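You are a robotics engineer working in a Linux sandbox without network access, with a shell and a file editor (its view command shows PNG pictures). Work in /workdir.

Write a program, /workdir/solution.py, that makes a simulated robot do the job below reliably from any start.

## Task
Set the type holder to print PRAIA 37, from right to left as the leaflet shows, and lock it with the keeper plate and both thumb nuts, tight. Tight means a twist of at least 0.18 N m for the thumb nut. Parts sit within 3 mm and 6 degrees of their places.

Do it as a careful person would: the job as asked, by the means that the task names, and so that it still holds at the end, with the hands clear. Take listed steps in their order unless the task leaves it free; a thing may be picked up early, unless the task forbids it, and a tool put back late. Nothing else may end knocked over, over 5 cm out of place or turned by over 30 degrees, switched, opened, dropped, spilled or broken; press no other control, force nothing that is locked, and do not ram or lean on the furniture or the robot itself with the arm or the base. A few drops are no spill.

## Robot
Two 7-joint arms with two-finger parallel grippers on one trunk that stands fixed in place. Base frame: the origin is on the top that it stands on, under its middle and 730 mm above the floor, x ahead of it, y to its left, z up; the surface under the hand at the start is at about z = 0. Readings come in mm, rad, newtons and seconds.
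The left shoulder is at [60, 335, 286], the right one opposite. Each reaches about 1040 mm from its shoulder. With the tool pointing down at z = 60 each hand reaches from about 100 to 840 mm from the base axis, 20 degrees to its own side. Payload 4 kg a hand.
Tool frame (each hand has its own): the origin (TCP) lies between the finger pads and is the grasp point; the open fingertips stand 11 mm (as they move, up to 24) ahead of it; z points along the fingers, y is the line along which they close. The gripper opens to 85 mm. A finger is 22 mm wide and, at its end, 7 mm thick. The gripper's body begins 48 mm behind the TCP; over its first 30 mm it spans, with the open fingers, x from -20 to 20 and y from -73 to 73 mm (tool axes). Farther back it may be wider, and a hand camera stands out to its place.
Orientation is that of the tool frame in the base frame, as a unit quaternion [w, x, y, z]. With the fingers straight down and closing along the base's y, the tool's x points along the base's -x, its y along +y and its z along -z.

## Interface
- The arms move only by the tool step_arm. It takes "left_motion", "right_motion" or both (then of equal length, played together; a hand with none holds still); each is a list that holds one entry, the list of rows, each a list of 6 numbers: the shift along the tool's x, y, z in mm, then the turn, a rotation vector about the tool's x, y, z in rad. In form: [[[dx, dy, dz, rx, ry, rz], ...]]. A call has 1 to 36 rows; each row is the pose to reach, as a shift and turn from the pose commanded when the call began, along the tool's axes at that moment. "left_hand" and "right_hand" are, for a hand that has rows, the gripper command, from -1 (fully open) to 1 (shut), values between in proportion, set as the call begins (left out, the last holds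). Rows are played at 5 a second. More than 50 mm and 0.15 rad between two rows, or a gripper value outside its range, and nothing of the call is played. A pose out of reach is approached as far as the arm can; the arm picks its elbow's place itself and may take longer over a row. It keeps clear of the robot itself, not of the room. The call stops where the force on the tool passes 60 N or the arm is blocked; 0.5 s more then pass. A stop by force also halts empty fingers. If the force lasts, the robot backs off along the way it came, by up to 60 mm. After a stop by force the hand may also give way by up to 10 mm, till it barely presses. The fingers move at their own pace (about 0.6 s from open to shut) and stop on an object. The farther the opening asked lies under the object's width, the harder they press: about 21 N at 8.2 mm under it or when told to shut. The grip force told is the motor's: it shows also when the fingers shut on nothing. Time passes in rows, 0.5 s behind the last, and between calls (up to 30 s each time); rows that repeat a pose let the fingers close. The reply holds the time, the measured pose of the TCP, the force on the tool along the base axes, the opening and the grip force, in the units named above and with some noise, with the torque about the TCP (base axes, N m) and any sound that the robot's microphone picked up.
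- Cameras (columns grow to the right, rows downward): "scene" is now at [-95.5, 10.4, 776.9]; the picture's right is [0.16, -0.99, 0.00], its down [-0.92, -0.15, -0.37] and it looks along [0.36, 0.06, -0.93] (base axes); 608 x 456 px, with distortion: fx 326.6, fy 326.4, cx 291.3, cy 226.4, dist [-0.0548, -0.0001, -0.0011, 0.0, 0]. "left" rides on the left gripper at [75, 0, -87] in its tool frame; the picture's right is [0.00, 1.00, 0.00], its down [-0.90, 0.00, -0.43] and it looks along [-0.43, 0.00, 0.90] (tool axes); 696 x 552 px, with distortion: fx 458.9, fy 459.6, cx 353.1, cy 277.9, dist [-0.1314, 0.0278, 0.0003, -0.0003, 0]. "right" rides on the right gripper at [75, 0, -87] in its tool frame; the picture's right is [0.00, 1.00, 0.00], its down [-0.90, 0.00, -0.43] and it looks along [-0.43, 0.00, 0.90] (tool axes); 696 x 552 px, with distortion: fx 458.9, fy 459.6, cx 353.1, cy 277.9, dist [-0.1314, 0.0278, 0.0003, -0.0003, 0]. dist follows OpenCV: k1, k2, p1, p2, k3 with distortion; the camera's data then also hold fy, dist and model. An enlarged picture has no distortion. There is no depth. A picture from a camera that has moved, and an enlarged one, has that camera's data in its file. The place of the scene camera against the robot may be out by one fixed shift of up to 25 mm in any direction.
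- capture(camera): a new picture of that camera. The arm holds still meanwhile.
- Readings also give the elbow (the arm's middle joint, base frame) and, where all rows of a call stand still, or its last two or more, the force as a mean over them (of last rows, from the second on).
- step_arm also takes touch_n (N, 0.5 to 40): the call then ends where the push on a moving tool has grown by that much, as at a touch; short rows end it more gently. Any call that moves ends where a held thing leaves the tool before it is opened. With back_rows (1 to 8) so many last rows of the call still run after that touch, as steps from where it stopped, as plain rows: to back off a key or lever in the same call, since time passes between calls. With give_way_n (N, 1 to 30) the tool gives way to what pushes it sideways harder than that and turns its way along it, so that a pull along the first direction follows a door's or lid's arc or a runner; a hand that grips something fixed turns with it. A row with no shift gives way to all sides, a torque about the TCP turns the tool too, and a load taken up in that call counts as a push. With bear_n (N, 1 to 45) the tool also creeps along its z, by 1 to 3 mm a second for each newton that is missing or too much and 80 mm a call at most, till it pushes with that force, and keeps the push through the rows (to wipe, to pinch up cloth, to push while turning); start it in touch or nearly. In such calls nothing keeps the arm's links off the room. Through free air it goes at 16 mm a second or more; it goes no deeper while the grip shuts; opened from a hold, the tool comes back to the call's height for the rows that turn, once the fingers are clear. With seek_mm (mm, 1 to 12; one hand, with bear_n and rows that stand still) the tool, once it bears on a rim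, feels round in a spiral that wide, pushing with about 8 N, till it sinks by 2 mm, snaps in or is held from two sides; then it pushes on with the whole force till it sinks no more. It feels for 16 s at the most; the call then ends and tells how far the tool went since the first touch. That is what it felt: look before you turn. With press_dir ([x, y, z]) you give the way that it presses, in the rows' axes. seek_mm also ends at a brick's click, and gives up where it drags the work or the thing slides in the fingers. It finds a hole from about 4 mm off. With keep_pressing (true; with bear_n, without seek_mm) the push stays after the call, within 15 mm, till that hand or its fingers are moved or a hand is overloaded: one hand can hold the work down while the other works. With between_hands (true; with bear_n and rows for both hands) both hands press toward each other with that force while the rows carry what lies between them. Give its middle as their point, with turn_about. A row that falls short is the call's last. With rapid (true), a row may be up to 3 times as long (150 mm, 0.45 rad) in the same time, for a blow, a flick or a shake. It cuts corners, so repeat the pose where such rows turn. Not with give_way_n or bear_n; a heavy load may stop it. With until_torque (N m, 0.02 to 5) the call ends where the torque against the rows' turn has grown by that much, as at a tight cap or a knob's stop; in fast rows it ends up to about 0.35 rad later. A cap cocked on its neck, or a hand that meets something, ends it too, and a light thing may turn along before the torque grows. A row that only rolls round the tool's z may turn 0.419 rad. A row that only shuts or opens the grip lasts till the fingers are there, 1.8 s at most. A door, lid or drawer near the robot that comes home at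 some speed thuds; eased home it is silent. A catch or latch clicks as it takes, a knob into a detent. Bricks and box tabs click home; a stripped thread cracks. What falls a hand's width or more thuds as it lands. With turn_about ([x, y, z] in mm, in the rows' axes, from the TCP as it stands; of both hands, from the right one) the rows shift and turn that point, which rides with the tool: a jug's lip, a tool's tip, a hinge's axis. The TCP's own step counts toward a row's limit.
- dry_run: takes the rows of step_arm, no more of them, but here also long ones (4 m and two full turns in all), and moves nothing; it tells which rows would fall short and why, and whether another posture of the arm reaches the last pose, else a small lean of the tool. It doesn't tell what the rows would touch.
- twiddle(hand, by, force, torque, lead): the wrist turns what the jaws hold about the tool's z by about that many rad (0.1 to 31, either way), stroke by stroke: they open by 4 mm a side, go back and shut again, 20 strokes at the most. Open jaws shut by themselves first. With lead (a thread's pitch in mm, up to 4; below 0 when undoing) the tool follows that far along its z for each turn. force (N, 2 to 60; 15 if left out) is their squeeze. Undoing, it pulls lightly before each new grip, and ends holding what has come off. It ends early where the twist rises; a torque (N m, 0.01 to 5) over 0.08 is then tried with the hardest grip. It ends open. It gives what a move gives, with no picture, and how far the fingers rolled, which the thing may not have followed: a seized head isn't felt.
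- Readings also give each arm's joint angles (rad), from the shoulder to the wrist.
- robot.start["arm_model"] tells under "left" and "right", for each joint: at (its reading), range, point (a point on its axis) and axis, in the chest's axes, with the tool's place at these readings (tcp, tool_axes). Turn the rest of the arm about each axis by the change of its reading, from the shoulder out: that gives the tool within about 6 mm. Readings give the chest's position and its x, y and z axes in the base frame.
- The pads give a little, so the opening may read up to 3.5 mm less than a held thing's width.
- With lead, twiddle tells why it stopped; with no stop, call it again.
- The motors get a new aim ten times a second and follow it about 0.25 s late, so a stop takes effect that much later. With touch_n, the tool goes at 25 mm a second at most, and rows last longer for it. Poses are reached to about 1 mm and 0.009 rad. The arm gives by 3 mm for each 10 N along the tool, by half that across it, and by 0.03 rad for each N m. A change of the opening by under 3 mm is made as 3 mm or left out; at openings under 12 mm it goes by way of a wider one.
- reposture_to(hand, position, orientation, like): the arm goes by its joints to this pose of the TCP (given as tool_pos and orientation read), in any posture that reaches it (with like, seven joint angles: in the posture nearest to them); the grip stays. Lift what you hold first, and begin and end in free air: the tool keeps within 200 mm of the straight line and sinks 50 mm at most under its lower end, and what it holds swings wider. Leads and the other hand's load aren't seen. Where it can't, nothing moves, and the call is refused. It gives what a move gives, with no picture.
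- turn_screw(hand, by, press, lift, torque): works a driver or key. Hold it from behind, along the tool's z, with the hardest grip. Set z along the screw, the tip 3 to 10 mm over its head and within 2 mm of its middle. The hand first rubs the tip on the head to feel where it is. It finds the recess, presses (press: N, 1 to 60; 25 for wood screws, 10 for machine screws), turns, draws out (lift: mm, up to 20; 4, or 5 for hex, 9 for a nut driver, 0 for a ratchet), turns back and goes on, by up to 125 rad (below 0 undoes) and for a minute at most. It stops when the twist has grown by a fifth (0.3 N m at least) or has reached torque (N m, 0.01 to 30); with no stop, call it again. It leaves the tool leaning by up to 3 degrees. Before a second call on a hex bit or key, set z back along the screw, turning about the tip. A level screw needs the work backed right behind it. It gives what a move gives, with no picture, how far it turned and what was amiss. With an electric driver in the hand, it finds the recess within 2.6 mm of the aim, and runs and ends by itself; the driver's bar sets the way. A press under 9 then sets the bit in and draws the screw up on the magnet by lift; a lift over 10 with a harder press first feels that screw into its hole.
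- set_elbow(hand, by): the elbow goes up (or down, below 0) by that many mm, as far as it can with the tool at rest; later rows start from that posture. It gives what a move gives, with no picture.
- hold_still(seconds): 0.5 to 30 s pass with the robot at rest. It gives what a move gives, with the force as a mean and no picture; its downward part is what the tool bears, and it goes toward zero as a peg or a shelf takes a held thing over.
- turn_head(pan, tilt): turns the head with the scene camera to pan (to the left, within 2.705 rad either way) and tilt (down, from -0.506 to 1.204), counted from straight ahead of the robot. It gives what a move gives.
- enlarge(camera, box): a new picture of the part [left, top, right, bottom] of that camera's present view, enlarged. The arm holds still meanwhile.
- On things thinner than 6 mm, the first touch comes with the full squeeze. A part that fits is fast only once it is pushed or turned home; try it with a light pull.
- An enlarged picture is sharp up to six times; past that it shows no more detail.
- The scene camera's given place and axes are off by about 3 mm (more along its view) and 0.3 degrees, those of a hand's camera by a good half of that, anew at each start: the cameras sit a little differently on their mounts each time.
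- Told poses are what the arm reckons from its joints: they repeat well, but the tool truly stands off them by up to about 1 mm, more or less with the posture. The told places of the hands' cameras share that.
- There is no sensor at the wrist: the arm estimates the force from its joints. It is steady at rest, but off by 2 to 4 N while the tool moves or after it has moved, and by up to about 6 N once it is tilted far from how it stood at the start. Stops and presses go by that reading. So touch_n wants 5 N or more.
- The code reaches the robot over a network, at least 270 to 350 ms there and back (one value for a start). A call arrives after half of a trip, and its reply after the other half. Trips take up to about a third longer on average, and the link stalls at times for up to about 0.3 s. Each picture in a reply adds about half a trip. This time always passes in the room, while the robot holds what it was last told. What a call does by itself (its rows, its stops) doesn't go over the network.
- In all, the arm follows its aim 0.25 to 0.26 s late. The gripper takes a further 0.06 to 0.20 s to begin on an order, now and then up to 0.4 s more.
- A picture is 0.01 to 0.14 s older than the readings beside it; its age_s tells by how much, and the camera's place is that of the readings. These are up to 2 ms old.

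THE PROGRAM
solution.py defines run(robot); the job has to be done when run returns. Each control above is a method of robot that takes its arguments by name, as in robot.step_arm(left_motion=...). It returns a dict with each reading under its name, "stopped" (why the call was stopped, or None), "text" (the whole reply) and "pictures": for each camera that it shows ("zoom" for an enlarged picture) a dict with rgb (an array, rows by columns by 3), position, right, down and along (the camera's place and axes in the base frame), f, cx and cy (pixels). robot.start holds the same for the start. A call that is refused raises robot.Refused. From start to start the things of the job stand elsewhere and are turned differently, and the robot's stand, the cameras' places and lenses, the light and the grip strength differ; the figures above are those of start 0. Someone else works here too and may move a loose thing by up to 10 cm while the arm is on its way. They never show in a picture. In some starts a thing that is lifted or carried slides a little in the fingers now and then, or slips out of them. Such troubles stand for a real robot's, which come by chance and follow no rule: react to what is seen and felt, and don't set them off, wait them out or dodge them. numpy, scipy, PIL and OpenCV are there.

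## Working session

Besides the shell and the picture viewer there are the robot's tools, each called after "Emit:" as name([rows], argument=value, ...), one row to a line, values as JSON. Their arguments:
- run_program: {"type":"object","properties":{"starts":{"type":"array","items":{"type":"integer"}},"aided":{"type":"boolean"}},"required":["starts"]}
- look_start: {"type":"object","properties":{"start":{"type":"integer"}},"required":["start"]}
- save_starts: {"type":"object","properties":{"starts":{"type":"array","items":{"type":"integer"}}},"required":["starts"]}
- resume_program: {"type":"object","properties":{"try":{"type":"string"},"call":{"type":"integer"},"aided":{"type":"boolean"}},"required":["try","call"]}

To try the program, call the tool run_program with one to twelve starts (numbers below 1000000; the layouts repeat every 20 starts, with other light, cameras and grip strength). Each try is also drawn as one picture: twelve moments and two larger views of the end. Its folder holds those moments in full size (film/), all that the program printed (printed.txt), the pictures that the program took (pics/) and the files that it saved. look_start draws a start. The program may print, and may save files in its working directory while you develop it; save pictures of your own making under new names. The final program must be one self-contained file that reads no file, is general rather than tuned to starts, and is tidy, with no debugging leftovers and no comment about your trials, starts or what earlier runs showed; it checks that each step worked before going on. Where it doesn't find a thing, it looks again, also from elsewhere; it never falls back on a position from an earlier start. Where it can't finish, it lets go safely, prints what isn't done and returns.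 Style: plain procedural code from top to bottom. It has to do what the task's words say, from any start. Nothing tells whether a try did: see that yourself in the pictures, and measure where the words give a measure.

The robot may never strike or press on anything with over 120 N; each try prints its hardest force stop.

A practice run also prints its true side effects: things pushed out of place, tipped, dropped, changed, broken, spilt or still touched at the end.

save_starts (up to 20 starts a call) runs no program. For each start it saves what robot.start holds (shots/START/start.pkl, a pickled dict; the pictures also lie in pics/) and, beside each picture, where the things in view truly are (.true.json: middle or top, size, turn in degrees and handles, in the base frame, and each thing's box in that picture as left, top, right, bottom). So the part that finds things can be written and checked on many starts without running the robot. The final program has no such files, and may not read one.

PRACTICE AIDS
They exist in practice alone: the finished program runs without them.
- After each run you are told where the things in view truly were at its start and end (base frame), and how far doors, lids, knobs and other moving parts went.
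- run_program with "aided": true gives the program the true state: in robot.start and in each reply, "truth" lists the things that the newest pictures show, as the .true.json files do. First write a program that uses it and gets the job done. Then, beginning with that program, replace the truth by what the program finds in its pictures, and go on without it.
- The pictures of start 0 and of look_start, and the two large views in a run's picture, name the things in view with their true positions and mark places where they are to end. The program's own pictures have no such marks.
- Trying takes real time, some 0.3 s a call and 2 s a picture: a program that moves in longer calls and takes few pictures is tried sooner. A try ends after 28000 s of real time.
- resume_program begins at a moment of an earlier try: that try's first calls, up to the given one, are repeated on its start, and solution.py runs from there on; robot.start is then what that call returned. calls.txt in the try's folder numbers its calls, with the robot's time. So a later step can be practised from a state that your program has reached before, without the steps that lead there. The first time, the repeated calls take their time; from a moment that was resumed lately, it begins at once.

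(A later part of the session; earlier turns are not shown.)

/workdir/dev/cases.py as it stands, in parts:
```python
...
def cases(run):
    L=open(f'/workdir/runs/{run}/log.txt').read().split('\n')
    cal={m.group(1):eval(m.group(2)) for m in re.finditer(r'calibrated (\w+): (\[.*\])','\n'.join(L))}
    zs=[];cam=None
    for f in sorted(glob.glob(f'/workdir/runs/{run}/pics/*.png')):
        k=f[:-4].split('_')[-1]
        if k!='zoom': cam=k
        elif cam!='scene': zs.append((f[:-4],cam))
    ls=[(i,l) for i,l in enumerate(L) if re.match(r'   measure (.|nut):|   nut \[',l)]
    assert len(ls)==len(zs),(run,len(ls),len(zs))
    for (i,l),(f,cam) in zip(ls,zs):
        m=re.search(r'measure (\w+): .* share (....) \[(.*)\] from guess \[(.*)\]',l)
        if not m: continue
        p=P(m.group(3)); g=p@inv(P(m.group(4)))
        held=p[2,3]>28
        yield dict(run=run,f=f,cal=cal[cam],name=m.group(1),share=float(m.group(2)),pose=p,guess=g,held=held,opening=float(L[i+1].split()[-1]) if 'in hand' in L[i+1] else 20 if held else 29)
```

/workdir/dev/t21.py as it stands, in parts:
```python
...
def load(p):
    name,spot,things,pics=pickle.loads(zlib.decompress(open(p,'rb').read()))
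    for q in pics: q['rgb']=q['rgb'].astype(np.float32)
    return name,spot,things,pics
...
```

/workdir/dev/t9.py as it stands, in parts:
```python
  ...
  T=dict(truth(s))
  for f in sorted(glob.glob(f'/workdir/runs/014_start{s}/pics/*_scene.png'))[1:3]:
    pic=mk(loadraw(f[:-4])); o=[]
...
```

```bash
cd /workdir && sed -n 1,420p solution.py
```

```text
"""Set the type holder to PRAIA 37 and lock it with the keeper plate and both thumb nuts.

The head camera maps the table. The hand cameras, calibrated on the holder, measure each part
before it is gripped, again in the fingers and once more in its place.
Lengths are in mm and angles in rad; poses are 4 x 4 matrices in the base frame.
"""
from collections import Counter
from functools import cache, lru_cache
from itertools import chain, islice, product

import cv2
import numpy as np
from numpy.linalg import inv, norm
from scipy.optimize import least_squares
from scipy.spatial import cKDTree
from scipy.spatial.transform import Rotation

# ---------------------------------------------------------------------------------------------
# The parts. Each has its origin under its middle. The holder's x runs to the right as seen from
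# its front and its y toward the handle; a slug's y points to the top of its mirrored glyph.
# ---------------------------------------------------------------------------------------------

POCKETS = (("PRAIA", -20.95, 60.65), ("37", -60.65, -29.45))  # text, left end, right end
HOLDER_X, HOLDER_Y, HOLDER_TOP = 105.0, 34.0, 22.0
POCKET_Y, POCKET_FLOOR = 13.35, 14.0
STUD_X, STUD_TOP, THREAD, PITCH = 84.0, 46.0, 6.0, 1.0
PLATE_X, PLATE_Y, PLATE_TOP = 99.0, 21.0, 8.0
WINDOW_X, WINDOW_Y = 61.4, 10.55
NUT_RADIUS, NUT_LOBE, NUT_BORE, NUT_TOP = 13.4, 0.6, 3.35, 16.0
COLLAR_RADIUS, COLLAR_TOP = 8.6, 4.0
FOOT_Y, FOOT_TOP, BODY_Y, FACE_TOP, GLYPH_TOP = 13.0, 7.9, 10.0, 24.4, 25.6
BEVEL_WIDTH, BEVEL_HEIGHT, STROKE = 0.8, 1.2, 2.62
WIDTHS = {"P": 15.0, "R": 16.5, "A": 18.0, "I": 12.0, "3": 15.8, "7": 14.2, "4": 17.0, "L": 13.5}
GLYPHS = {
    "P": [[(4.9, -7.25), (4.9, 7.25), (-1.96, 7.25), (-4.9, 5.36), (-4.9, 1.16), (-1.96, -0.73),
           (4.9, -0.73)]],
    "R": [[(5.65, -7.25), (5.65, 7.25), (-1.7, 7.25), (-4.75, 5.36), (-4.75, 1.74), (-1.7, 0),
           (5.65, 0)], [(0, 0), (-5.65, -7.25)]],
    "A": [[(-6.4, -7.25), (0, 7.25), (6.4, -7.25)], [(-4.4, -2.9), (4.4, -2.9)]],
    "I": [[(-3.4, 7.25), (3.4, 7.25)], [(0, 7.25), (0, -7.25)], [(-3.4, -7.25), (3.4, -7.25)]],
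    "3": [[(5.3, 5.5), (2.65, 7.25), (-2.12, 7.25), (-4.77, 5.22), (-4.77, 2.32), (-2.12, 0.44),
           (1.6, 0.44)],
          [(-2.12, 0.44), (-5.3, -1.74), (-5.3, -5.22), (-2.33, -7.25), (2.65, -7.25), (5.3, -5.5)]],
    "7": [[(4.5, 7.25), (-4.5, 7.25), (1.8, -7.25)]],
    "4": [[(-2.9, -7.25), (-2.9, 7.25), (5.9, -2.9), (-5.9, -2.9)]],
    "L": [[(4.15, 7.25), (4.15, -7.25), (-4.15, -7.25)]],
}
LEAFLET_SLOPE = 1.4  # the leaflets stand behind the work and lean back
FIRM_TWIST, LEAST_TWIST = 0.28, 0.21  # N m; the job asks for at least 0.18
RUNNING_TWIST = 0.08  # N m; a nut that takes more than this before it is down sits askew

# ---------------------------------------------------------------------------------------------
# The robot
# ---------------------------------------------------------------------------------------------

SIDES = {"left": 1, "right": -1}
SHOULDER = np.array([60.0, 330.0, 286.0])
UPPER_ARM, FOREARM, TOOL_LENGTH = 421.0, 314.0, 310.0
WRIST_REACH = (252.0, 715.0)  # from the shoulder
ROLL_OFFSET, ROLL_LIMIT, WRIST_BEND = 0.5, 2.7, 1.85
PARKED_JOINTS = [-1.5, 0.2, 0.0, 1.8, 0.0, 1.1, 0.0]  # of either arm, with its elbow up
LOWEST_ELBOW = 450.0
LEANING = 0.3  # a tool that leans by more than this changes the arm's posture
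HEAD_POSES = ((0.0, 1.1), (0.15, 1.2), (-0.15, 1.0))  # pan, tilt
PART_BERTH, CLUTTER_BERTH = 18.0, 45.0  # how far a travelling hand keeps from them
BEHIND_TRUNK = np.array([135.0, 0.0, 0.0])  # the head camera can't see all of the table here
GLARE = 249  # brighter pixels have no colour to go by
POINT_SPACING, ATTEMPTS = 2.0, 32
UP = np.array([0.0, 0.0, 1.0])
ANY = np.zeros(3)
DOWN = np.diag([1.0, -1.0, -1.0, 1.0])


# ---------------------------------------------------------------------------------------------
# Geometry
# ---------------------------------------------------------------------------------------------

def rigid(position, rotvec):
    pose = np.eye(4)
    pose[:3, :3] = cv2.Rodrigues(np.array(rotvec, float))[0]
    pose[:3, 3] = position
    return pose


def frame(x=0.0, y=0.0, z=0.0, yaw=0.0):
    return rigid((x, y, z), (0, 0, yaw))


def rotvec_of(pose):
    return Rotation.from_matrix(pose[:3, :3]).as_rotvec()


def yaw_of(pose):
    return np.arctan2(pose[1, 0], pose[0, 0])


def tilt_of(pose):
    return np.arccos(np.clip(pose[2, 2], -1, 1))


def lean_of(tool):
    return np.pi - tilt_of(tool)


def wrap(angle, period=2 * np.pi):
    return (angle + period / 2) % period - period / 2


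def apply(pose, points):
    return np.asarray(points, float) @ pose[:3, :3].T + pose[:3, 3]


def apart(a, b):
    return norm(a[:2, 3] - b[:2, 3])


def fill(boxes, step):
    """Points that fill the boxes, each given by its low and high corner."""
    grids = [np.meshgrid(*(np.linspace(a, b, int(np.ceil(abs(b - a) / step)) + 1)
                           for a, b in zip(low, high))) for low, high in boxes]
    return np.vstack([np.stack(grid, -1).reshape(-1, 3) for grid in grids])


def boxes_of(name):
    """Boxes that enclose a part."""
    if name == "holder":
        return [((-HOLDER_X, -HOLDER_Y, 0), (HOLDER_X, HOLDER_Y, HOLDER_TOP)),
                ((-9, HOLDER_Y, 0), (9, 125, 21)),
                *(((x - 3, -3, HOLDER_TOP), (x + 3, 3, STUD_TOP)) for x in (-STUD_X, STUD_X))]
    if name == "plate":
        return [((-PLATE_X, -PLATE_Y, 0), (PLATE_X, PLATE_Y, PLATE_TOP))]
    if name == "nut":
        return [*(((-x, -y, COLLAR_TOP), (x, y, NUT_TOP)) for x, y in ((13.4, 5), (10.5, 10.5), (5, 13.4))),
                ((-COLLAR_RADIUS, -COLLAR_RADIUS, 0), (COLLAR_RADIUS, COLLAR_RADIUS, COLLAR_TOP))]
    x = WIDTHS[name] / 2
    return [((-x, -BODY_Y, 0), (x, BODY_Y, GLYPH_TOP)), ((-x, -FOOT_Y, 0), (x, FOOT_Y, FOOT_TOP))]


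@cache
def points_of(name):
    return fill(boxes_of(name), POINT_SPACING)


def points_in(things):
    return np.vstack([np.empty((0, 3))] + [apply(thing["pose"], points_of(thing["name"])) for thing in things])


def middle_of(name):
    return frame(z=boxes_of(name)[0][1][2] / 2)


def stances(name):
    """The ways in which a part rests on the table: upright, on a side or an end, upside down."""
    if name == "plate":
        return [frame()]
    end = np.pi / 2 + (np.arctan2(FOOT_Y - BODY_Y, FACE_TOP - FOOT_TOP) if name in GLYPHS else 0)
    turns = (ANY, (0, np.pi / 2, 0), (0, -np.pi / 2, 0), (end, 0, 0), (-end, 0, 0), (0, np.pi, 0))
    return [rigid(-apply(rigid(ANY, turn), points_of(name))[:, 2].min() * UP, turn) for turn in turns]


def stands_on_table(pose):
    return tilt_of(pose) < 0.2 and pose[2, 3] < 4


def twins(name):
    """The turns after which a part looks the same."""
    count = {"I": 2, "plate": 2, "nut": 10}.get(name, 1)
    return [frame(yaw=2 * np.pi * k / count) for k in range(count)]


def nearest_twin(name, pose, other):
    return max((pose @ twin for twin in twins(name)), key=lambda twin: twin[:3, 0] @ other[:3, 0])


def fingertip(opening):
    """How far the fingertips stand ahead of the TCP."""
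    return np.sqrt(57.15 ** 2 - (opening / 2 - 5) ** 2) - 32.5


def finger_boxes(opening):
    """Boxes in the tool frame that enclose the fingers, from the tips to the knuckles."""
    y, tip = opening / 2, fingertip(opening)
    boxes = [((-11, y, tip - 14), (11, y + 8, tip)), ((-12, y, tip - 36), (12, y + 15, tip - 14)),
             ((-18, y, tip - 56), (18, y + 30, tip - 36))]
    return boxes + [((a[0], -b[1], a[2]), (b[0], -a[1], b[2])) for a, b in boxes]


@cache
def finger_points(opening):
    boxes = finger_boxes(opening)
    return np.vstack([fill(boxes[::3], 4.0), fill(boxes, 8.0)])


@cache
def wrist_points():
    """Points in the tool frame over the gripper's body, the camera and the wrist."""
    return fill([((-20, -66, -78), (20, 66, -40)), ((-38, -42, -145), (38, 42, -78)),
                 ((55, -22, -115), (98, 22, -78)), ((-46, -46, -330), (46, 46, -145)),
                 ((46, -48, -190), (80, 48, -140))], 25.0)


# ---------------------------------------------------------------------------------------------
# Edge models. A row holds a point on an edge, the edge's direction, the normals of two faces that
# must be turned to the camera, and whether the picture is known to get brighter past the first.
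# ---------------------------------------------------------------------------------------------

def edge(a, b, face, other=ANY, contrast=0, count=10, trim=0.08):
    along = np.linspace(trim, 1 - trim, count)[:, None]
    rest = np.r_[(b - a) / norm(b - a), face, other, contrast]
    return np.c_[a + (b - a) * along, np.tile(rest, (count, 1))]


def ring(centre, radius, contrast, count, lobe=0.0):
    t = np.arange(count) * 2 * np.pi / count + np.array([[0], [1e-4]])
    r = radius + lobe * np.cos(10 * t)
    here, ahead = np.stack([r * np.cos(t), r * np.sin(t), 0 * t], -1) + centre
    tangent = (ahead - here) / norm(ahead - here, axis=1)[:, None]
    return np.c_[here, tangent, np.tile(np.r_[UP, ANY, contrast], (count, 1))]


def sides(x0, x1, y, z):
    """Start, end and outward normal of each side of a level rectangle."""
    corners = np.array([[x0, -y, z], [x1, -y, z], [x1, y, z], [x0, y, z]], float)
    return [(a, b, np.cross(b - a, UP) / norm(b - a))
            for a, b in zip(corners, np.roll(corners, -1, 0))]


def strokes(name):
    return [(np.r_[a, 0.0], np.r_[b, 0.0]) for line in GLYPHS[name] for a, b in zip(line, line[1:])]


def glyph_distance(name, points):
    """How far points lie outside the glyph, seen from above."""
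    flat = points * [1, 1, 0]
    nearest = [a + np.clip((flat - a) @ (b - a) / norm(b - a) ** 2, 0, 1)[:, None] * (b - a)
               for a, b in strokes(name)]
    return norm(flat - nearest, axis=2).min(0) - STROKE / 2


@cache
def glyph_edges(name):
    """The glyph's far edges; its near walls and their mirror images in the brass are too vague."""
    rows = []
    for a, b in strokes(name) + [stroke[::-1] for stroke in strokes(name)]:
        out = np.cross(b - a, UP) / norm(b - a)
        offset = out * STROKE / 2 + UP * GLYPH_TOP
        rows.append(edge(a + offset, b + offset, UP, 0.1 * UP - out, 1, int(1.3 * norm(b - a)) + 2))
    rows = np.vstack(rows)
    return rows[glyph_distance(name, rows[:, :3] + 0.5 * np.cross(rows[:, 3:6], UP)) > 0.49]


@cache
def edges_of(name):
    if name == "holder":
        rows = [edge(a, b, UP, count=int(norm(b - a) / 4), trim=6 / norm(b - a))
                for a, b, _ in sides(-HOLDER_X, HOLDER_X, HOLDER_Y, HOLDER_TOP)]
        rows += [edge(a, b, UP, -out, 1, 16) for _, left, right in POCKETS
                 for a, b, out in sides(left, right, POCKET_Y, HOLDER_TOP)]
        rows += [ring((x, 0, STUD_TOP), 2.0, 0, 14) for x in (-STUD_X, STUD_X)]
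    elif name == "plate":
        rows = [edge(a, b, UP, count=int(norm(b - a) / 5) + 12, trim=6 / norm(b - a))
                for a, b, _ in sides(-PLATE_X, PLATE_X, PLATE_Y, PLATE_TOP)]
        rows += [edge(a, b, UP, count=24) for a, b, _ in sides(-WINDOW_X, WINDOW_X, WINDOW_Y, PLATE_TOP)]
        rows += [ring((x, 0, PLATE_TOP), 3.42, 1, 20) for x in (-STUD_X, STUD_X)]
    elif name == "nut":
        rows = [ring((0, 0, NUT_TOP), NUT_BORE, 1, 40), ring((0, 0, NUT_TOP), NUT_RADIUS, 0, 120, NUT_LOBE)]
    else:
        x, shoulder = WIDTHS[name] / 2, FACE_TOP - BEVEL_HEIGHT
        rows = [glyph_edges(name)]
        rows += [edge(a, b, UP, out + 0.2 * UP) for a, b, out
                 in sides(BEVEL_WIDTH - x, x - BEVEL_WIDTH, BODY_Y - BEVEL_WIDTH, FACE_TOP)]
        for a, b, out in sides(-x, x, BODY_Y, shoulder):
            drop = UP * (shoulder - FOOT_TOP)
            rows += [edge(a, b, UP, out + 0.3 * UP), edge(a - drop, a, out, count=8),
                     edge(b - drop, b, out, np.cross(out, UP), count=8)]
        for a, b, out in sides(-x, x, FOOT_Y, 0):
            rows.append(edge(a + UP * BEVEL_HEIGHT, b + UP * BEVEL_HEIGHT, out, count=16))
            if abs(out[1]) > 0.5:
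                rows.append(edge(a + UP * FOOT_TOP, b + UP * FOOT_TOP, UP))
    return np.vstack(rows)


# ---------------------------------------------------------------------------------------------
# Pictures
# ---------------------------------------------------------------------------------------------

def picture(w, camera, raw):
    """A picture with its camera's corrected pose and, for a hand camera, the tool's pose."""
    axes = np.c_[raw["right"], raw["down"], raw["along"]]
    told = rigid(raw["position"], rotvec_of(axes))
    pic = {"camera": camera, "told": told, "pose": told @ w["correction"][camera],
           "rgb": cv2.GaussianBlur(np.asarray(raw["rgb"], np.float32), (0, 0), 0.8),
           "f": np.array([raw["f"], raw.get("fy", raw["f"])]), "c": np.array([raw["cx"], raw["cy"]]),
           "dist": raw.get("dist", np.zeros(5)), "covers": []}
    if camera in SIDES:
        w["mounts"][camera].append(inv(tool_pose(w, camera)) @ told)
        mount = np.mean(w["mounts"][camera], 0)
        pic["tool"] = told @ inv(rigid(mount[:3, 3], rotvec_of(mount)))
        boxes = finger_boxes(w["now"][camera + "_opening"]) + [((-20, -75, -140), (20, 75, -32))]
        pic["covers"] = [(pic["tool"], box) for box in boxes]
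    return pic


def capture(w, camera):
    return picture(w, camera, w["robot"].capture(camera=camera)["pictures"][camera])


def enlarge(w, pic, point, radius):
    """An enlarged picture of what lies within radius of a point, from where pic was taken."""
    size = np.array(pic["rgb"].shape[1::-1])
    half = np.clip(radius * pic["f"][0] / norm(point - pic["pose"][:3, 3]) / size[1], 0.08, 0.45) * size
    middle = np.clip(project(pic, [point])[0], half, size - half)
    box = [int(v) for v in np.r_[middle - half, middle + half]]
    try:
        return picture(w, pic["camera"], w["robot"].enlarge(camera=pic["camera"], box=box)["pictures"]["zoom"])
    except w["robot"].Refused:
        return pic


def project(pic, points):
    local = apply(inv(pic["pose"]), points)
    x, y = np.clip(local[:, :2] / np.maximum(local[:, 2:], 1.0), -1.5, 1.5).T
    k1, k2, p1, p2, k3 = pic["dist"]
    r2 = x * x + y * y
    gain = 1 + r2 * (k1 + r2 * (k2 + r2 * k3))
    return np.c_[x * gain + 2 * p1 * x * y + p2 * (r2 + 2 * x * x),
                 y * gain + 2 * p2 * x * y + p1 * (r2 + 2 * y * y)] * pic["f"] + pic["c"]


def in_view(pic, points, margin=4):
    pixels = project(pic, points)
    return ((pixels > margin) & (pixels < np.array(pic["rgb"].shape[1::-1]) - margin)).all(1)


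def sample(image, pixels):
    return cv2.remap(image, pixels.astype(np.float32), None, cv2.INTER_LINEAR,
                     borderMode=cv2.BORDER_REPLICATE)


def disc(radius):
    return cv2.getStructuringElement(cv2.MORPH_ELLIPSE, (2 * radius + 1,) * 2)


def plane_grid(half_x, half_y, cell):
    x, y = np.meshgrid(*(np.arange(-int(h / cell), int(h / cell) + 1) * cell for h in (half_x, half_y)))
    return np.stack([x, y, 0 * x], -1)


def rectify(pic, plane, half, cell):
    """The picture laid out on the xy plane of a pose: columns along its x, rows along its y."""
    grid = plane_grid(half, half, cell)
    blur = 0.4 * cell * pic["f"][0] / norm(plane[:3, 3] - pic["pose"][:3, 3])
    pixels = project(pic, apply(plane, grid.reshape(-1, 3))).reshape(*grid.shape[:2], 2)
    return sample(cv2.GaussianBlur(pic["rgb"], (0, 0), blur), pixels)


def tones(rgb):
    """Brightness, pinkness and yellowness, on a log scale so that the light only shifts them."""
    r, g, b = np.moveaxis(np.log(rgb + 8), -1, 0)
    return np.stack([(r + g) / 2, (r + b) / 2 - g, (r + g) / 2 - b], -1)


def against_table(pic, rgb):
    """Tones relative to those of the table, which is the greenest of the large bright areas in view."""
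    values = tones(pic["rgb"][::4, ::4]).reshape(-1, 3)
    values = values[values[:, 0] > np.percentile(values[:, 0], 80) - 0.6]
    table = np.median(values[values[:, 1] < np.percentile(values[:, 1], 12) + 0.04], 0)
    return np.moveaxis(tones(rgb) - table, -1, 0)


def regions(mask, smallest):
    """The connected parts of a mask that have at least so many cells, largest first."""
    _, labels, stats, _ = cv2.connectedComponentsWithStats(mask.astype(np.uint8))
    return [labels == k for k in 1 + np.argsort(-stats[1:, 4]) if stats[k, 4] >= smallest]


def bare_table(pic):
    """Where wide stretches of a picture have the table's colour."""
    bright, pink, yellow = against_table(pic, pic["rgb"])
    alike = (-0.095 < pink) & (pink < np.interp(bright, (-0.2, 0.1), (0.055, 0.038))) & (abs(yellow) < 0.25)
    alike &= (bright > -0.7) & (pic["rgb"][..., 1] < GLARE)
    wide = regions(cv2.morphologyEx(alike.astype(np.uint8), cv2.MORPH_OPEN, disc(3)), 1500)
    return alike & (cv2.dilate(np.any([alike & False, *wide], 0).astype(np.uint8), disc(3)) > 0)


def brass(pic):
    bright, pink, yellow = against_table(pic, pic["rgb"])
    return (yellow > np.interp(bright, (0.1, 0.4), (0.3, -0.03))) & (pink < np.interp(bright, (0, 0.2), (0.06, 0.035)))


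# ---------------------------------------------------------------------------------------------
# Finding a part: a template search in the plane of its top, then a fit of its edges
# ---------------------------------------------------------------------------------------------

def search_plan(name):
    """Height of the plane that is searched, its cell size and the turns that are tried."""
    height, cell, period, step = {"holder": (HOLDER_TOP - 2, 2.5, 360, 3), "plate": (PLATE_TOP, 2.0, 180, 2),
                                  "nut": (NUT_TOP, 0.5, 36, 4)}.get(name, (FACE_TOP + 0.6, 0.4, 360, 5))
    return height, cell, np.radians(np.arange(-period / 2, period / 2, step))


@lru_cache(64)
def template(name, slant=(0, 0)):
    """A part's top in the searched plane. A nut's dark wall shows beside it as the view slants."""
    half = {"holder": (115, 130), "plate": (107, 29), "nut": (17, 17)}.get(name) or (WIDTHS[name] / 2, 9.7)
    grid = plane_grid(*half, search_plan(name)[1])
    x, y = np.abs(grid[..., 0]), grid[..., 1]
    if name == "holder":
        handle = (x < 9) & (y > 50) & (y < 125)
        layers = [(x < HOLDER_X) & (abs(y) < HOLDER_Y) | handle, 2.0 * handle]
    elif name == "plate":
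        solid = (x < PLATE_X) & (abs(y) < PLATE_Y) & ((x > WINDOW_X) | (abs(y) > WINDOW_Y))
        layers = [solid & (np.hypot(x - STUD_X, y) > 3.4)]
    elif name == "nut":
        cuts = [grid[..., 0] + 1j * y - depth * complex(*slant) for depth in np.linspace(0, NUT_TOP - COLLAR_TOP, 5)]
        outside = np.abs(cuts) > NUT_RADIUS + NUT_LOBE * np.cos(10 * np.angle(cuts))
        layers = [outside.all(0) + 1.5 * (np.hypot(x, y) > NUT_BORE)]
    else:
        layers = [np.clip(glyph_distance(name, grid.reshape(-1, 3)).reshape(x.shape) * 2.5 + 0.2, 0, 1)]
    return cv2.GaussianBlur(np.dstack(layers).astype(np.float32), (0, 0), 0.7)
```

```bash
cd /workdir && sed -n 1380,1854p solution.py
```

```text
    return None


def plan_drag(w, thing):
    """A way to draw a small part out of a corner, along the table, with the shut fingertips on its top; or None."""
    pose, points, tree = thing["pose"], points_in([thing]), obstacles(w, thing)
    if thing["name"] == "plate" or points[:, 2].min() > 3:
        return None
    top = *(pose @ middle_of(thing["name"]))[:2, 3], points[:, 2].max()
    headings = np.radians(range(0, 360, 15))
    touches = [{**grip(inv(pose) @ frame(*top, heading) @ DOWN, 0), "opening": 0} for heading in headings]
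    pull = max((30 * frame(yaw=heading)[:3, 0] for heading in headings),
               key=lambda pull: np.prod([clearance(tree, points + share * pull, 25.0) for share in (0.2, 0.5, 1)]))
    plan = min(pick_options(w, thing, pose, touches, tree), key=lambda plan: plan["cost"], default=None)
    return plan and {**plan, "place": None, "pull": pull, "end": frame(*pull) @ plan["tool"]}


def adjoin(thing, other):
    return thing is not other and clearance(cKDTree(points_in([thing])), points_in([other]), 25.0) < 25


def plan_pick(w, step):
    """How to pick up a loose part for a step: for its place if that can be done, else for a free spot.

    Any fallen parts come first, from the top down, as they may lie in the way. A part that is
    hemmed in is freed by moving its neighbours, or else drawn out.
    """
    uses = {use["name"]: use for use in list_steps() + steps_left(w)[::-1]}
    loose = [thing for thing in w["things"] if thing["name"] in uses and thing["state"] == "loose"]
    loose.sort(key=lambda thing: -(thing["pose"] @ middle_of(thing["name"]))[2, 3])
    fallen = [thing for thing in loose if not stands_on_table(thing["pose"])]
    due = [thing for thing in loose if thing["name"] == step["name"] and stands_on_table(thing["pose"])]
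    neighbours = (thing for thing in loose if any(adjoin(thing, other) for other in fallen + due))

    def moves(things):
        return (plan_move(w, thing, uses[thing["name"]]) for thing in things)

    direct = filter(None, (plan_direct(w, thing, thing["pose"], step, obstacles(w, thing)) for thing in due))
    plans = chain(moves(fallen), sorted(direct, key=lambda plan: plan["cost"]), moves(due), moves(neighbours),
                  (plan_drag(w, thing) for thing in fallen + due))
    return next(filter(None, plans), None)


def look_at(w, hand, thing, radius=12, turns=None):
    """Measure a standing part with the hand camera; None if it isn't where it was thought to be."""
    name, pic = thing["name"], capture(w, hand)
    if name != "plate":
        pic = enlarge(w, pic, apply(thing["pose"], 16 * UP), radius + 16)
    return measure(pic, name, thing["pose"], radius, STANDING, turns, set_covers(w, thing))


def holding(w, plan):
    """Whether the part is still in the fingers. Over the holder they can also close on something else."""
    return w["now"][plan["hand"] + "_opening"] > (4 if plan["place"] is None else plan["width"] - 4)


def approach(plan):
    """From where the hand goes down to a part."""
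    thing = plan["thing"]
    return viewpoint(thing["name"], plan["tool"]) if stands_on_table(thing["pose"]) else frame(z=55) @ plan["tool"]


def reachable(w, plan):
    """Ask the arm whether it can go to the part and on to where the part is to go."""
    hand = plan["hand"]
    take_turn(w, hand)
    there = route(w, hand, approach(plan))[1::2] + [plan["tool"]]
    onward = [frame(z=40) @ from_polar(hand, values)
              for values in np.linspace(polar(hand, plan["tool"]), polar(hand, plan["end"]), 12)]
    for waypoints, penalty in ((there, 12), (there + onward + [plan["end"]], 5)):
        if not can_reach(w, hand, waypoints):
            w["failures"].append((hand, waypoints[-1], penalty))
            return False
    return True


def choose_plan(w, step):
    """The best plan that the arm can carry out, or None."""
    for _ in range(ATTEMPTS):
        plan = plan_pick(w, step)
        if plan is None or reachable(w, plan):
            return plan
    return None


def pick(w, plan):
    """Look at a standing part from close by, grip the part and lift it; true if it is in the fingers."""
    hand, thing = plan["hand"], plan["thing"]
    name, pose = thing["name"], thing["pose"]
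    standing = stands_on_table(pose)
    if not travel(w, hand, approach(plan), 85 if name == "plate" else plan["opening"]):
        pose = None
    elif standing:
        pose = look_at(w, hand, thing)
        if pose is None:
            w["doubted"].append(thing)
    if standing and pose is not None:
        turned = abs(wrap(yaw_of(pose) - yaw_of(thing["pose"]))) > 0.35
        pose = thing["pose"] = frame(*pose[:2, 3], max(pose[2, 3], 0), yaw_of(pose))
        if turned:
            return False
    if pose is not None:
        tool = pose @ plan["hold"]
        dip = apply(pose, points_of(name))[:, 2].max() - apply(tool, finger_points(plan["opening"]))[:, 2].min()
        if (move(w, hand, [frame(z=45) @ tool, frame(z=dip + 8) @ tool], 15, plan["opening"], touch_n=12)
                and move(w, hand, [tool], 5, touch_n=8)):
            set_jaws(w, hand, 0)
            if plan["narrowest"] < w["now"][hand + "_opening"] < plan["width"] + 3.5:
                thing.update(state="held", in_hand=inv(tool_pose(w, hand)) @ pose)
                thing["in_hand"][1, 3] = inv(plan["hold"])[1, 3]
                rise(w, hand, 30)
                return True
            set_jaws(w, hand, plan["opening"])
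        rise(w, hand, 45)
    w["failures"].append((hand, plan["tool"], 5))
    w["mapped"] = False
    return False


def drag(w, plan):
    """Bear lightly on a part and draw it along the table; it then has to be looked for anew."""
    hand, tool = plan["hand"], plan["tool"]
    if travel(w, hand, frame(z=45) @ tool, 0):
        if move(w, hand, [frame(z=3) @ tool], 5, touch_n=8):
            move(w, hand, [frame(z=-9) @ tool], 1.5, free=False, touch_n=7)
            pressed = frame(z=-2.2) @ w["aim"][hand]
            move(w, hand, [pressed, frame(*plan["pull"]) @ pressed], 3, free=False, touch_n=20)
        rise(w, hand, 45)
    w["failures"].append((hand, tool, 2))
    w["mapped"] = False


def check_hold(w, plan, pic):
    """Measure how the part sits in the fingers; false if it is gone or can't be made out."""
    thing = plan["thing"]
    name, guess = thing["name"], pic["tool"] @ thing["in_hand"]
    if name != "plate":
        pic = enlarge(w, pic, apply(guess, 16 * UP), 24)
    pose = measure(pic, name, guess, 6, IN_FINGERS, SMALL_TURNS)
    if pose is None:
        return False
    thing["in_hand"] = inv(pic["tool"]) @ pose
    return True


def let_go(w, plan, state):
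    """Open the fingers and draw back to where the part can be looked at."""
    hand, thing = plan["hand"], plan["thing"]
    thing.update(state=state, pose=tool_pose(w, hand) @ thing["in_hand"])
    set_jaws(w, hand, plan["opening"])
    tool = w["aim"][hand]
    move(w, hand, [frame(z=30) @ tool, viewpoint(thing["name"], tool)], 15, plan["opening"])


def carry_down(w, plan):
    """Carry the held part down to the plan's spot, or else back to where it was; true if it is on the spot."""
    hand, thing = plan["hand"], plan["thing"]
    tool = plan["spot"] @ inv(thing["in_hand"])
    if plan["place"] is not None:
        rise(w, hand, 30)
    arrived = (holding(w, plan) and travel(w, hand, frame(z=30) @ tool)
               and move(w, hand, [frame(z=8) @ tool], 5, touch_n=8))
    if holding(w, plan) and not arrived:
        rise(w, hand, 20)
        travel(w, hand, frame(z=30) @ plan["tool"])
    if holding(w, plan):
        lowest = apply(w["aim"][hand] @ thing["in_hand"], points_of(thing["name"]))[:, 2].min()
        move(w, hand, [frame(z=-lowest - 1.5) @ w["aim"][hand]], 2, free=False, touch_n=7)
        move(w, hand, [frame(z=0.7) @ w["aim"][hand]], 2, free=False)
    return arrived and holding(w, plan)


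def put_down(w, plan):
    """Lay a part on the table and let go; unless it then stands as planned, the map is out of date."""
    hand, thing = plan["hand"], plan["thing"]
    arrived = thing["state"] == "held" and holding(w, plan) and carry_down(w, plan)
    if thing["state"] == "held":
        let_go(w, plan, "loose")
    if max(lean_of(plan["tool"]), lean_of(plan["end"])) > LEANING:
        park(w, hand)
    thing["state"] = "loose"
    if arrived and stands_on_table(plan["spot"]):
        thing["pose"] = plan["spot"]
    else:
        w["mapped"] = False


# ---------------------------------------------------------------------------------------------
# Setting the parts
# ---------------------------------------------------------------------------------------------

@cache
def list_steps():
    """The parts in the leaflet's order, each with the grips that take it to its place in the holder."""
    steps = []
    for text, left, right in POCKETS:
        for k, name in enumerate(text):
            right -= WIDTHS[name]
            place = frame(right + WIDTHS[name] / 2, 0, POCKET_FLOOR)
            steps.append({"name": name, "place": place, "grips": setting_grips(name, place, beside=k > 0),
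                          "slack": right - left})
    seats = [frame(x, 0, HOLDER_TOP + PLATE_TOP) for x in (STUD_X, -STUD_X)]
    for name, place in zip(("plate", "nut", "nut"), [frame(z=HOLDER_TOP), *seats]):
        steps.append({"name": name, "place": place, "grips": setting_grips(name, place)})
    return steps


def all_covers(w, plan, pic, but):
    """The boxes of the parts in the holder and of the one in the fingers."""
    thing = plan["thing"]
    return set_covers(w, but) + [(pic["tool"] @ thing["in_hand"], (np.array(low) - 2, np.array(high) + 2))
                                 for low, high in boxes_of(thing["name"])]


def bring_over(w, plan, lookout, hover):
    """Carry the part to hover over the holder, measuring the holder on the way and then the part.

    Gives the holder's pose, or None if the part was lost or the holder isn't where it was.
    """
    hand, thing, mark = plan["hand"], plan["thing"], landmark(w)
    to_holder = inv(mark["pose"]) @ w["holder"]["pose"]
    if not (holding(w, plan) and travel(w, hand, w["holder"]["pose"] @ lookout @ inv(thing["in_hand"]))):
        return None
    pic = capture(w, hand)
    seen = measure(pic, mark["name"], mark["pose"], 15, STANDING, SMALL_TURNS, all_covers(w, plan, pic, mark))
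    if seen is None:
        w["mapped"] = False
        return None
    shift_holder(w, seen @ to_holder)
    if not (move(w, hand, [seen @ to_holder @ hover @ inv(thing["in_hand"])], 20) and holding(w, plan)):
        return None
    pic = capture(w, hand)
    if not check_hold(w, plan, pic):
        return None
    closer, share = best_fit(pic, mark["name"], seen, JUST_SEEN, 1.0, all_covers(w, plan, pic, mark))
    return between(seen, closer, 0.5 if share > 0.6 else 0) @ to_holder


def guide(w, plan, holder, places, pace, **options):
    """Move the held part through poses given in the holder's frame."""
    hold = inv(plan["thing"]["in_hand"])
    return move(w, plan["hand"], [holder @ place @ hold for place in places], pace, **options)


def reached(w, plan, holder):
    """Where the held part is in the holder's frame, by the arm's reading."""
    return inv(holder) @ tool_pose(w, plan["hand"]) @ plan["thing"]["in_hand"]


def ease_down(w, plan, holder, target, wiggles, press=0.0):
    """Lower the held part to the target, and so far beyond as to feel it seat; wiggle it if it is caught."""
    for size in (0.8, 1.4, 2.2, None):
        guide(w, plan, holder, [frame(z=-press) @ target], 1.5, free=False, touch_n=7)
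        height = (reached(w, plan, holder) - target)[2, 3]
        if height < 1.5 or size is None or not holding(w, plan):
            break
        pressed = frame(z=max(height - 2, 0)) @ target
        guide(w, plan, holder, [pressed @ frame(*size * np.array(v)) for v in wiggles] + [pressed], 0.8, free=False)
    return holding(w, plan) and abs(height) < 1.5


def camera_side(plan):
    """Toward which end of the holder the hand camera stands when the part is set."""
    return np.sign((plan["place"] @ plan["hold"])[0, 0])


def verify(w, plan, holder):
    """Look whether the part that was let go sits in its place."""
    thing = plan["thing"]
    thing["pose"] = holder @ plan["place"]
    pose = look_at(w, plan["hand"], thing, 5, SMALL_TURNS)
    thing["pose"] = w["holder"]["pose"] @ plan["place"]
    return in_place(pose, holder @ plan["place"])


def set_slug(w, plan, slack):
    """Lower a slug into the pocket, which has that much room to spare, and slide it up to the right."""
    place = plan["place"]
    aside = frame(x=-6) @ place
    lookout = frame(x=30 * camera_side(plan) - place[0, 3], z=42) @ place
    holder = bring_over(w, plan, lookout, frame(z=32) @ aside)
    if holder is None:
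        return False
    rim = HOLDER_TOP - POCKET_FLOOR
    entry = frame(x=-min(slack / 2, 2.0)) @ place
    way_down = [frame(z=29) @ aside, frame(z=rim + 3) @ aside, frame(z=rim + 2) @ entry]
    if not (guide(w, plan, holder, way_down, 5, touch_n=8)
            and ease_down(w, plan, holder, frame(z=0.3) @ entry, [(0, 1), (-0.5, -1), (0.5, 0)])):
        return False
    if slack > 4:
        guide(w, plan, holder, [frame(x=0.5, z=0.2) @ place], 1.0, free=False)
    let_go(w, plan, "set")
    return verify(w, plan, holder)


def set_plate(w, plan):
    place = plan["place"]
    holder = bring_over(w, plan, frame(30 * camera_side(plan), -50, 42) @ place, frame(z=32) @ place)
    wiggles = [(0, 1), (1, 0), (0, -1), (-1, 0), (0, 0, 0, 0.012), (0, 0, 0, -0.012)]
    if not (holder is not None
            and guide(w, plan, holder, [frame(z=STUD_TOP - HOLDER_TOP + 2.5) @ place], 3, touch_n=8)
            and ease_down(w, plan, holder, place, wiggles)):
        return False
    let_go(w, plan, "set")
    return verify(w, plan, holder)


def nut_height(w, hand, seat, guess):
    """How high a nut on its stud stands over its seat, or None if it isn't seen there."""
    pic = enlarge(w, capture(w, hand), apply(seat, (guess + 12) * UP), 24)
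    fits = [fit_edges(pic, "nut", seat @ frame(z=height, yaw=turn), ON_STUD, 1.5)
            for height in {guess, 1, 3, 5} for turn in (-0.21, 0, 0.21)]
    pose, share = max(fits, key=lambda fit: fit[1])
    return (pose - seat)[2, 3] if share > 0.6 and apart(pose, seat) < 2 else None


def spin(w, plan, turn, twist):
    """Turn the nut between the fingers; gives how far it should have sunk and whether it resisted."""
    hand, now = plan["hand"], w["now"]
    if not command(w, "twiddle", hand=hand, by=float(turn), force=20, torque=twist, lead=float(np.sign(turn) * PITCH)):
        return 0.0, False
    w["aim"][hand] = tool_pose(w, hand)
    sunk, resisted = now.pop("fingers rolled", 0) / (2 * np.pi) * PITCH, "torque asked for" in str(now["stopped"])
    if now[hand + "_opening"] < plan["opening"] - 3:
        set_jaws(w, hand, plan["opening"])
    return sunk, resisted


def tighten(w, plan, seat, height):
    """Run a nut down its thread from a height; true once it sits on the plate and has taken the full twist."""
    hand, twist = plan["hand"], FIRM_TWIST
    for _ in range(10):
        turn = max(height, 0) / PITCH * 2 * np.pi + 3
        last = turn < 19
        sunk, resisted = spin(w, plan, turn, twist) if last else spin(w, plan, 15, RUNNING_TWIST)
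        if last and not resisted and height < 0.8:
            twist = LEAST_TWIST
        guess = max(height - sunk, 0)
        if resisted and guess > 3:
            spin(w, plan, -8, FIRM_TWIST)
        height = nut_height(w, hand, seat, guess)
        if height is None:
            rise(w, hand, 30)
            height = nut_height(w, hand, seat, guess)
        if height is None:
            return False
        if last and resisted and height < 1.2:
            return True
        nut = frame(*seat[:3, 3] + height * UP, yaw_of(w["aim"][hand] @ inv(plan["hold"])))
        move(w, hand, [nut @ plan["hold"]], 4)
    return False


def start_nut(w, plan, holder):
    """Lower a nut over its stud's tip to the thread; where wiggling doesn't do it, the hand feels for the bore."""
    hand, target = plan["hand"], frame(z=THREAD) @ plan["place"]
    wiggles = [(0, 1), (1, 0), (0, -1), (-1, 0)]
    if ease_down(w, plan, holder, target, wiggles, 3):
        return True
    if not holding(w, plan):
        return False
    play(w, hand, [w["aim"][hand]] * 2, bear_n=8, seek_mm=3)
    w["aim"][hand] = tool_pose(w, hand)
    target[:2, 3] = reached(w, plan, holder)[:2, 3]
    return ease_down(w, plan, holder, target, wiggles, 3)


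def set_nut(w, plan):
    place = plan["place"]
    back = frame(*-25 * (place @ plan["hold"])[:2, 0], 30)
    holder = bring_over(w, plan, back @ place, frame(z=24) @ place)
    if not (holder is not None
            and guide(w, plan, holder, [frame(z=STUD_TOP + 2.5 - place[2, 3]) @ place], 3, touch_n=8)
            and start_nut(w, plan, holder)):
        return False
    tight = tighten(w, plan, holder @ place, THREAD)
    let_go(w, plan, "set")
    plan["thing"]["pose"] = w["holder"]["pose"] @ place
    return tight


def finish_nut(w, thing, step):
    """Take hold again of a nut that was found on its stud, and tighten it."""
    seat = frame(*thing["pose"][:2, 3], HOLDER_TOP + PLATE_TOP)
    plans = [{**choice, "hand": hand, "thing": thing, "end": seat @ choice["hold"]}
             for hand, choice in product(sorted(w["calibrated"]), step["grips"])]
    plan = min(plans, key=lambda plan: setting_cost(w, plan))
    hand, height = plan["hand"], max((thing["pose"] - seat)[2, 3], 0)
    thing["in_hand"] = inv(plan["hold"])
    w["failures"].append((hand, plan["end"], 2))
    if travel(w, hand, frame(z=height + 45) @ plan["end"], plan["opening"]):
        tight = move(w, hand, [frame(z=height) @ plan["end"]], 5, touch_n=8) and tighten(w, plan, seat, height)
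        let_go(w, plan, "set" if tight else "on stud")
    w["mapped"] = False


def set_part(w, plan, step):
    if step["name"] == "plate":
        return set_plate(w, plan)
    if step["name"] == "nut":
        return set_nut(w, plan)
    return set_slug(w, plan, step["slack"])


def carry_out(w, plan, step):
    """Pick a part up and set it, or put it down where the plan says."""
    if not pick(w, plan):
        return
    if plan["place"] is None:
        put_down(w, plan)
    elif not set_part(w, plan, step):
        w["failures"].append((plan["hand"], plan["end"], 0.5))
        put_down(w, plan)
        w["mapped"] = False


def check_line(w):
    """Look whether the slugs that were set still stand in their places; any other has to be set anew."""
    slugs = [step for step in list_steps() if step["name"] in GLYPHS and part_at(w, step)]
    for step in not_in_place(w, slugs):
        part_at(w, step)["state"], w["mapped"] = "loose", False
    w["checked"] = True


def advance(w, step):
    """Do the next thing that brings a step's part nearer to its place; false if no way is found."""
    on_stud = [thing for thing in w["things"] if thing["state"] == "on stud" and step["name"] == "nut"]
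    plan = None if on_stud else choose_plan(w, step)
    if on_stud:
        finish_nut(w, on_stud[0], step)
    elif plan is None:
        return False
    elif plan["hand"] not in w["calibrated"]:
        w["mapped"] = calibrate(w, plan["hand"])
    elif "pull" in plan:
        drag(w, plan)
    elif plan["place"] is not None and step["name"] != "nut" and not w["checked"]:
        check_line(w)
    else:
        carry_out(w, plan, step)
    return True


def is_due(w, step):
    return next(iter(steps_left(w)), None) is step


def install(w, step):
    """Work on a step, looking again and trying again where something goes amiss; true once another is due."""
    fruitless = 0
    if step["name"] == "plate":
        w["checked"] = False
    for attempt in range(ATTEMPTS):
        if not w["mapped"]:
            w["mapped"] = take_stock(w, min(max(fruitless - 1, attempt // 6), len(HEAD_POSES) - 1))
        if is_due(w, step) and not (w["mapped"] and advance(w, step)):
            fruitless, w["mapped"] = fruitless + 1, False
        if not is_due(w, step) or fruitless > len(HEAD_POSES):
            break
    return not is_due(w, step)


def run(robot):
    w = {"robot": robot, "now": dict(robot.start), "holder": {"name": "holder", "pose": frame(), "state": "set"},
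         "things": [], "clutter": np.empty((0, 3)), "failures": [], "doubted": [], "traces": [],
         "mapped": False, "checked": False, "working": set(SIDES), "calibrated": set(),
         "mounts": {hand: [] for hand in SIDES}, "correction": {camera: np.eye(4) for camera in ("scene", *SIDES)}}
    w.update(steps=list(list_steps()), aim={hand: tool_pose(w, hand) for hand in SIDES})
    for _ in range(ATTEMPTS):
        if not (steps_left(w) and install(w, steps_left(w)[0])):
            break
    for hand in SIDES:
        park(w, hand)
    if steps_left(w):
        print("Not done. Still to be set:", ", ".join(step["name"] for step in steps_left(w)))
```

```bash
cd /workdir && ls runs/046_start251/pics | head -40; ls runs/046_start251/pics | wc -l; ls runs/046_start251/pics | grep scene | grep png; cat runs/046_start251/pics/$(ls runs/046_start251/pics | grep json | sed -n 6p); sed -n 80,130p runs/046_start251/calls.txt | tr '\n' ';'
```

```text
000_left.json
000_left.png
000_right.json
000_right.png
000_scene.json
000_scene.png
008_scene.json
008_scene.png
009_zoom.json
009_zoom.png
010_zoom.json
010_zoom.png
011_zoom.json
011_zoom.png
012_zoom.json
012_zoom.png
013_zoom.json
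013_zoom.png
014_zoom.json
014_zoom.png
016_zoom.json
016_zoom.png
017_zoom.json
017_zoom.png
018_zoom.json
018_zoom.png
019_zoom.json
019_zoom.png
024_right.json
024_right.png
026_right.json
026_right.png
029_right.json
029_right.png
036_right.json
036_right.png
037_zoom.json
037_zoom.png
045_right.json
045_right.png
508
000_scene.png
008_scene.png
116_scene.png
151_scene.png
199_scene.png
247_scene.png
329_scene.png
373_scene.png
416_scene.png
503_scene.png
{"position": [-85.4, 0.1, 783.8], "right": [0.0009, -1.0, 0.0], "down": [-0.8906, -0.0008, -0.4548], "along": [0.4548, 0.0004, -0.8906], "f": 1760.6, "cx": -19.4, "cy": 27.7, "age_s": 0.03}80 140.8 s dry_run;81 141.2 s dry_run;82 143.5 s step_arm;83 143.8 s capture;84 144.3 s enlarge;85 147.0 s step_arm;86 149.3 s step_arm;87 150.9 s step_arm;88 152.6 s step_arm;89 154.1 s step_arm;90 156.2 s step_arm;91 162.6 s step_arm;92 165.5 s reposture_to;93 166.8 s turn_head;94 167.1 s capture;95 168.6 s enlarge;96 170.0 s enlarge;97 170.6 s enlarge;98 171.2 s enlarge;99 172.1 s enlarge;100 172.8 s enlarge;101 173.4 s enlarge;102 174.2 s enlarge;103 175.0 s enlarge;104 175.8 s dry_run;105 176.1 s dry_run;106 183.7 s step_arm;107 184.0 s capture;108 184.6 s enlarge;109 185.7 s dry_run;110 186.0 s dry_run;111 190.7 s step_arm;112 191.0 s capture;113 191.5 s enlarge;114 194.3 s step_arm;115 196.6 s step_arm;116 198.2 s step_arm;117 199.9 s step_arm;118 200.5 s dry_run;119 202.6 s step_arm;120 204.7 s step_arm;121 206.7 s step_arm;122 212.6 s step_arm;123 215.4 s reposture_to;124 216.7 s turn_head;125 217.1 s capture;126 218.6 s enlarge;127 219.8 s enlarge;128 220.4 s enlarge;129 221.1 s enlarge;130 222.0 s enlarge;
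```

```bash
cd /workdir && cat > /tmp/mont.py <<'EOF'
import sys, glob, json, os, cv2, numpy as np
def view(d, scene):
    n = int(os.path.basename(scene)[:3])
    files = sorted(glob.glob(d + '/pics/*.png'))
    i = files.index(scene)
    group = [scene]
    for f in files[i+1:]:
        if 'zoom' not in f: break
        group.append(f)
    cell = 1.0
    X, Y = np.meshgrid(np.arange(500, 50, -cell), np.arange(340, -300, -cell), indexing='ij')
    P = np.stack([X, Y, 0*X+12], -1)
    out = np.zeros((*X.shape, 3), np.uint8)
    for f in group:
        j = json.load(open(f[:-3]+'json')); im = cv2.imread(f)
        L = (P - j['position']) @ np.array([j['right'], j['down'], j['along']]).T
        u = (L[...,0]/L[...,2]*j['f']+j['cx']).astype(np.float32); v = (L[...,1]/L[...,2]*j['f']+j['cy']).astype(np.float32)
        m = (u>0)&(v>0)&(u<im.shape[1]-1)&(v<im.shape[0]-1)
        out[m] = cv2.remap(cv2.GaussianBlur(im,(0,0),0.6),u,v,cv2.INTER_LINEAR)[m]
    cv2.putText(out, d[-3:]+' pic %d'%n, (5,20), 0, 0.7, (0,0,255), 2)
    return out
tiles=[]
for s in sys.argv[2:]:
    d='runs/046_start'+s
    for sc in sorted(glob.glob(d+'/pics/*_scene.png'))[1:]:
        tiles.append(view(d, sc))
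while len(tiles)%3: tiles.append(0*tiles[0])
cv2.imwrite(sys.argv[1], np.vstack([np.hstack(tiles[i:i+3]) for i in range(0,len(tiles),3)]))
EOF
python3 /tmp/mont.py /tmp/m251.png 251; python3 /tmp/mont.py /tmp/m255.png 255 253; python3 /tmp/mont.py /tmp/m250.png 250 258 256
```

```text
(no output)
```

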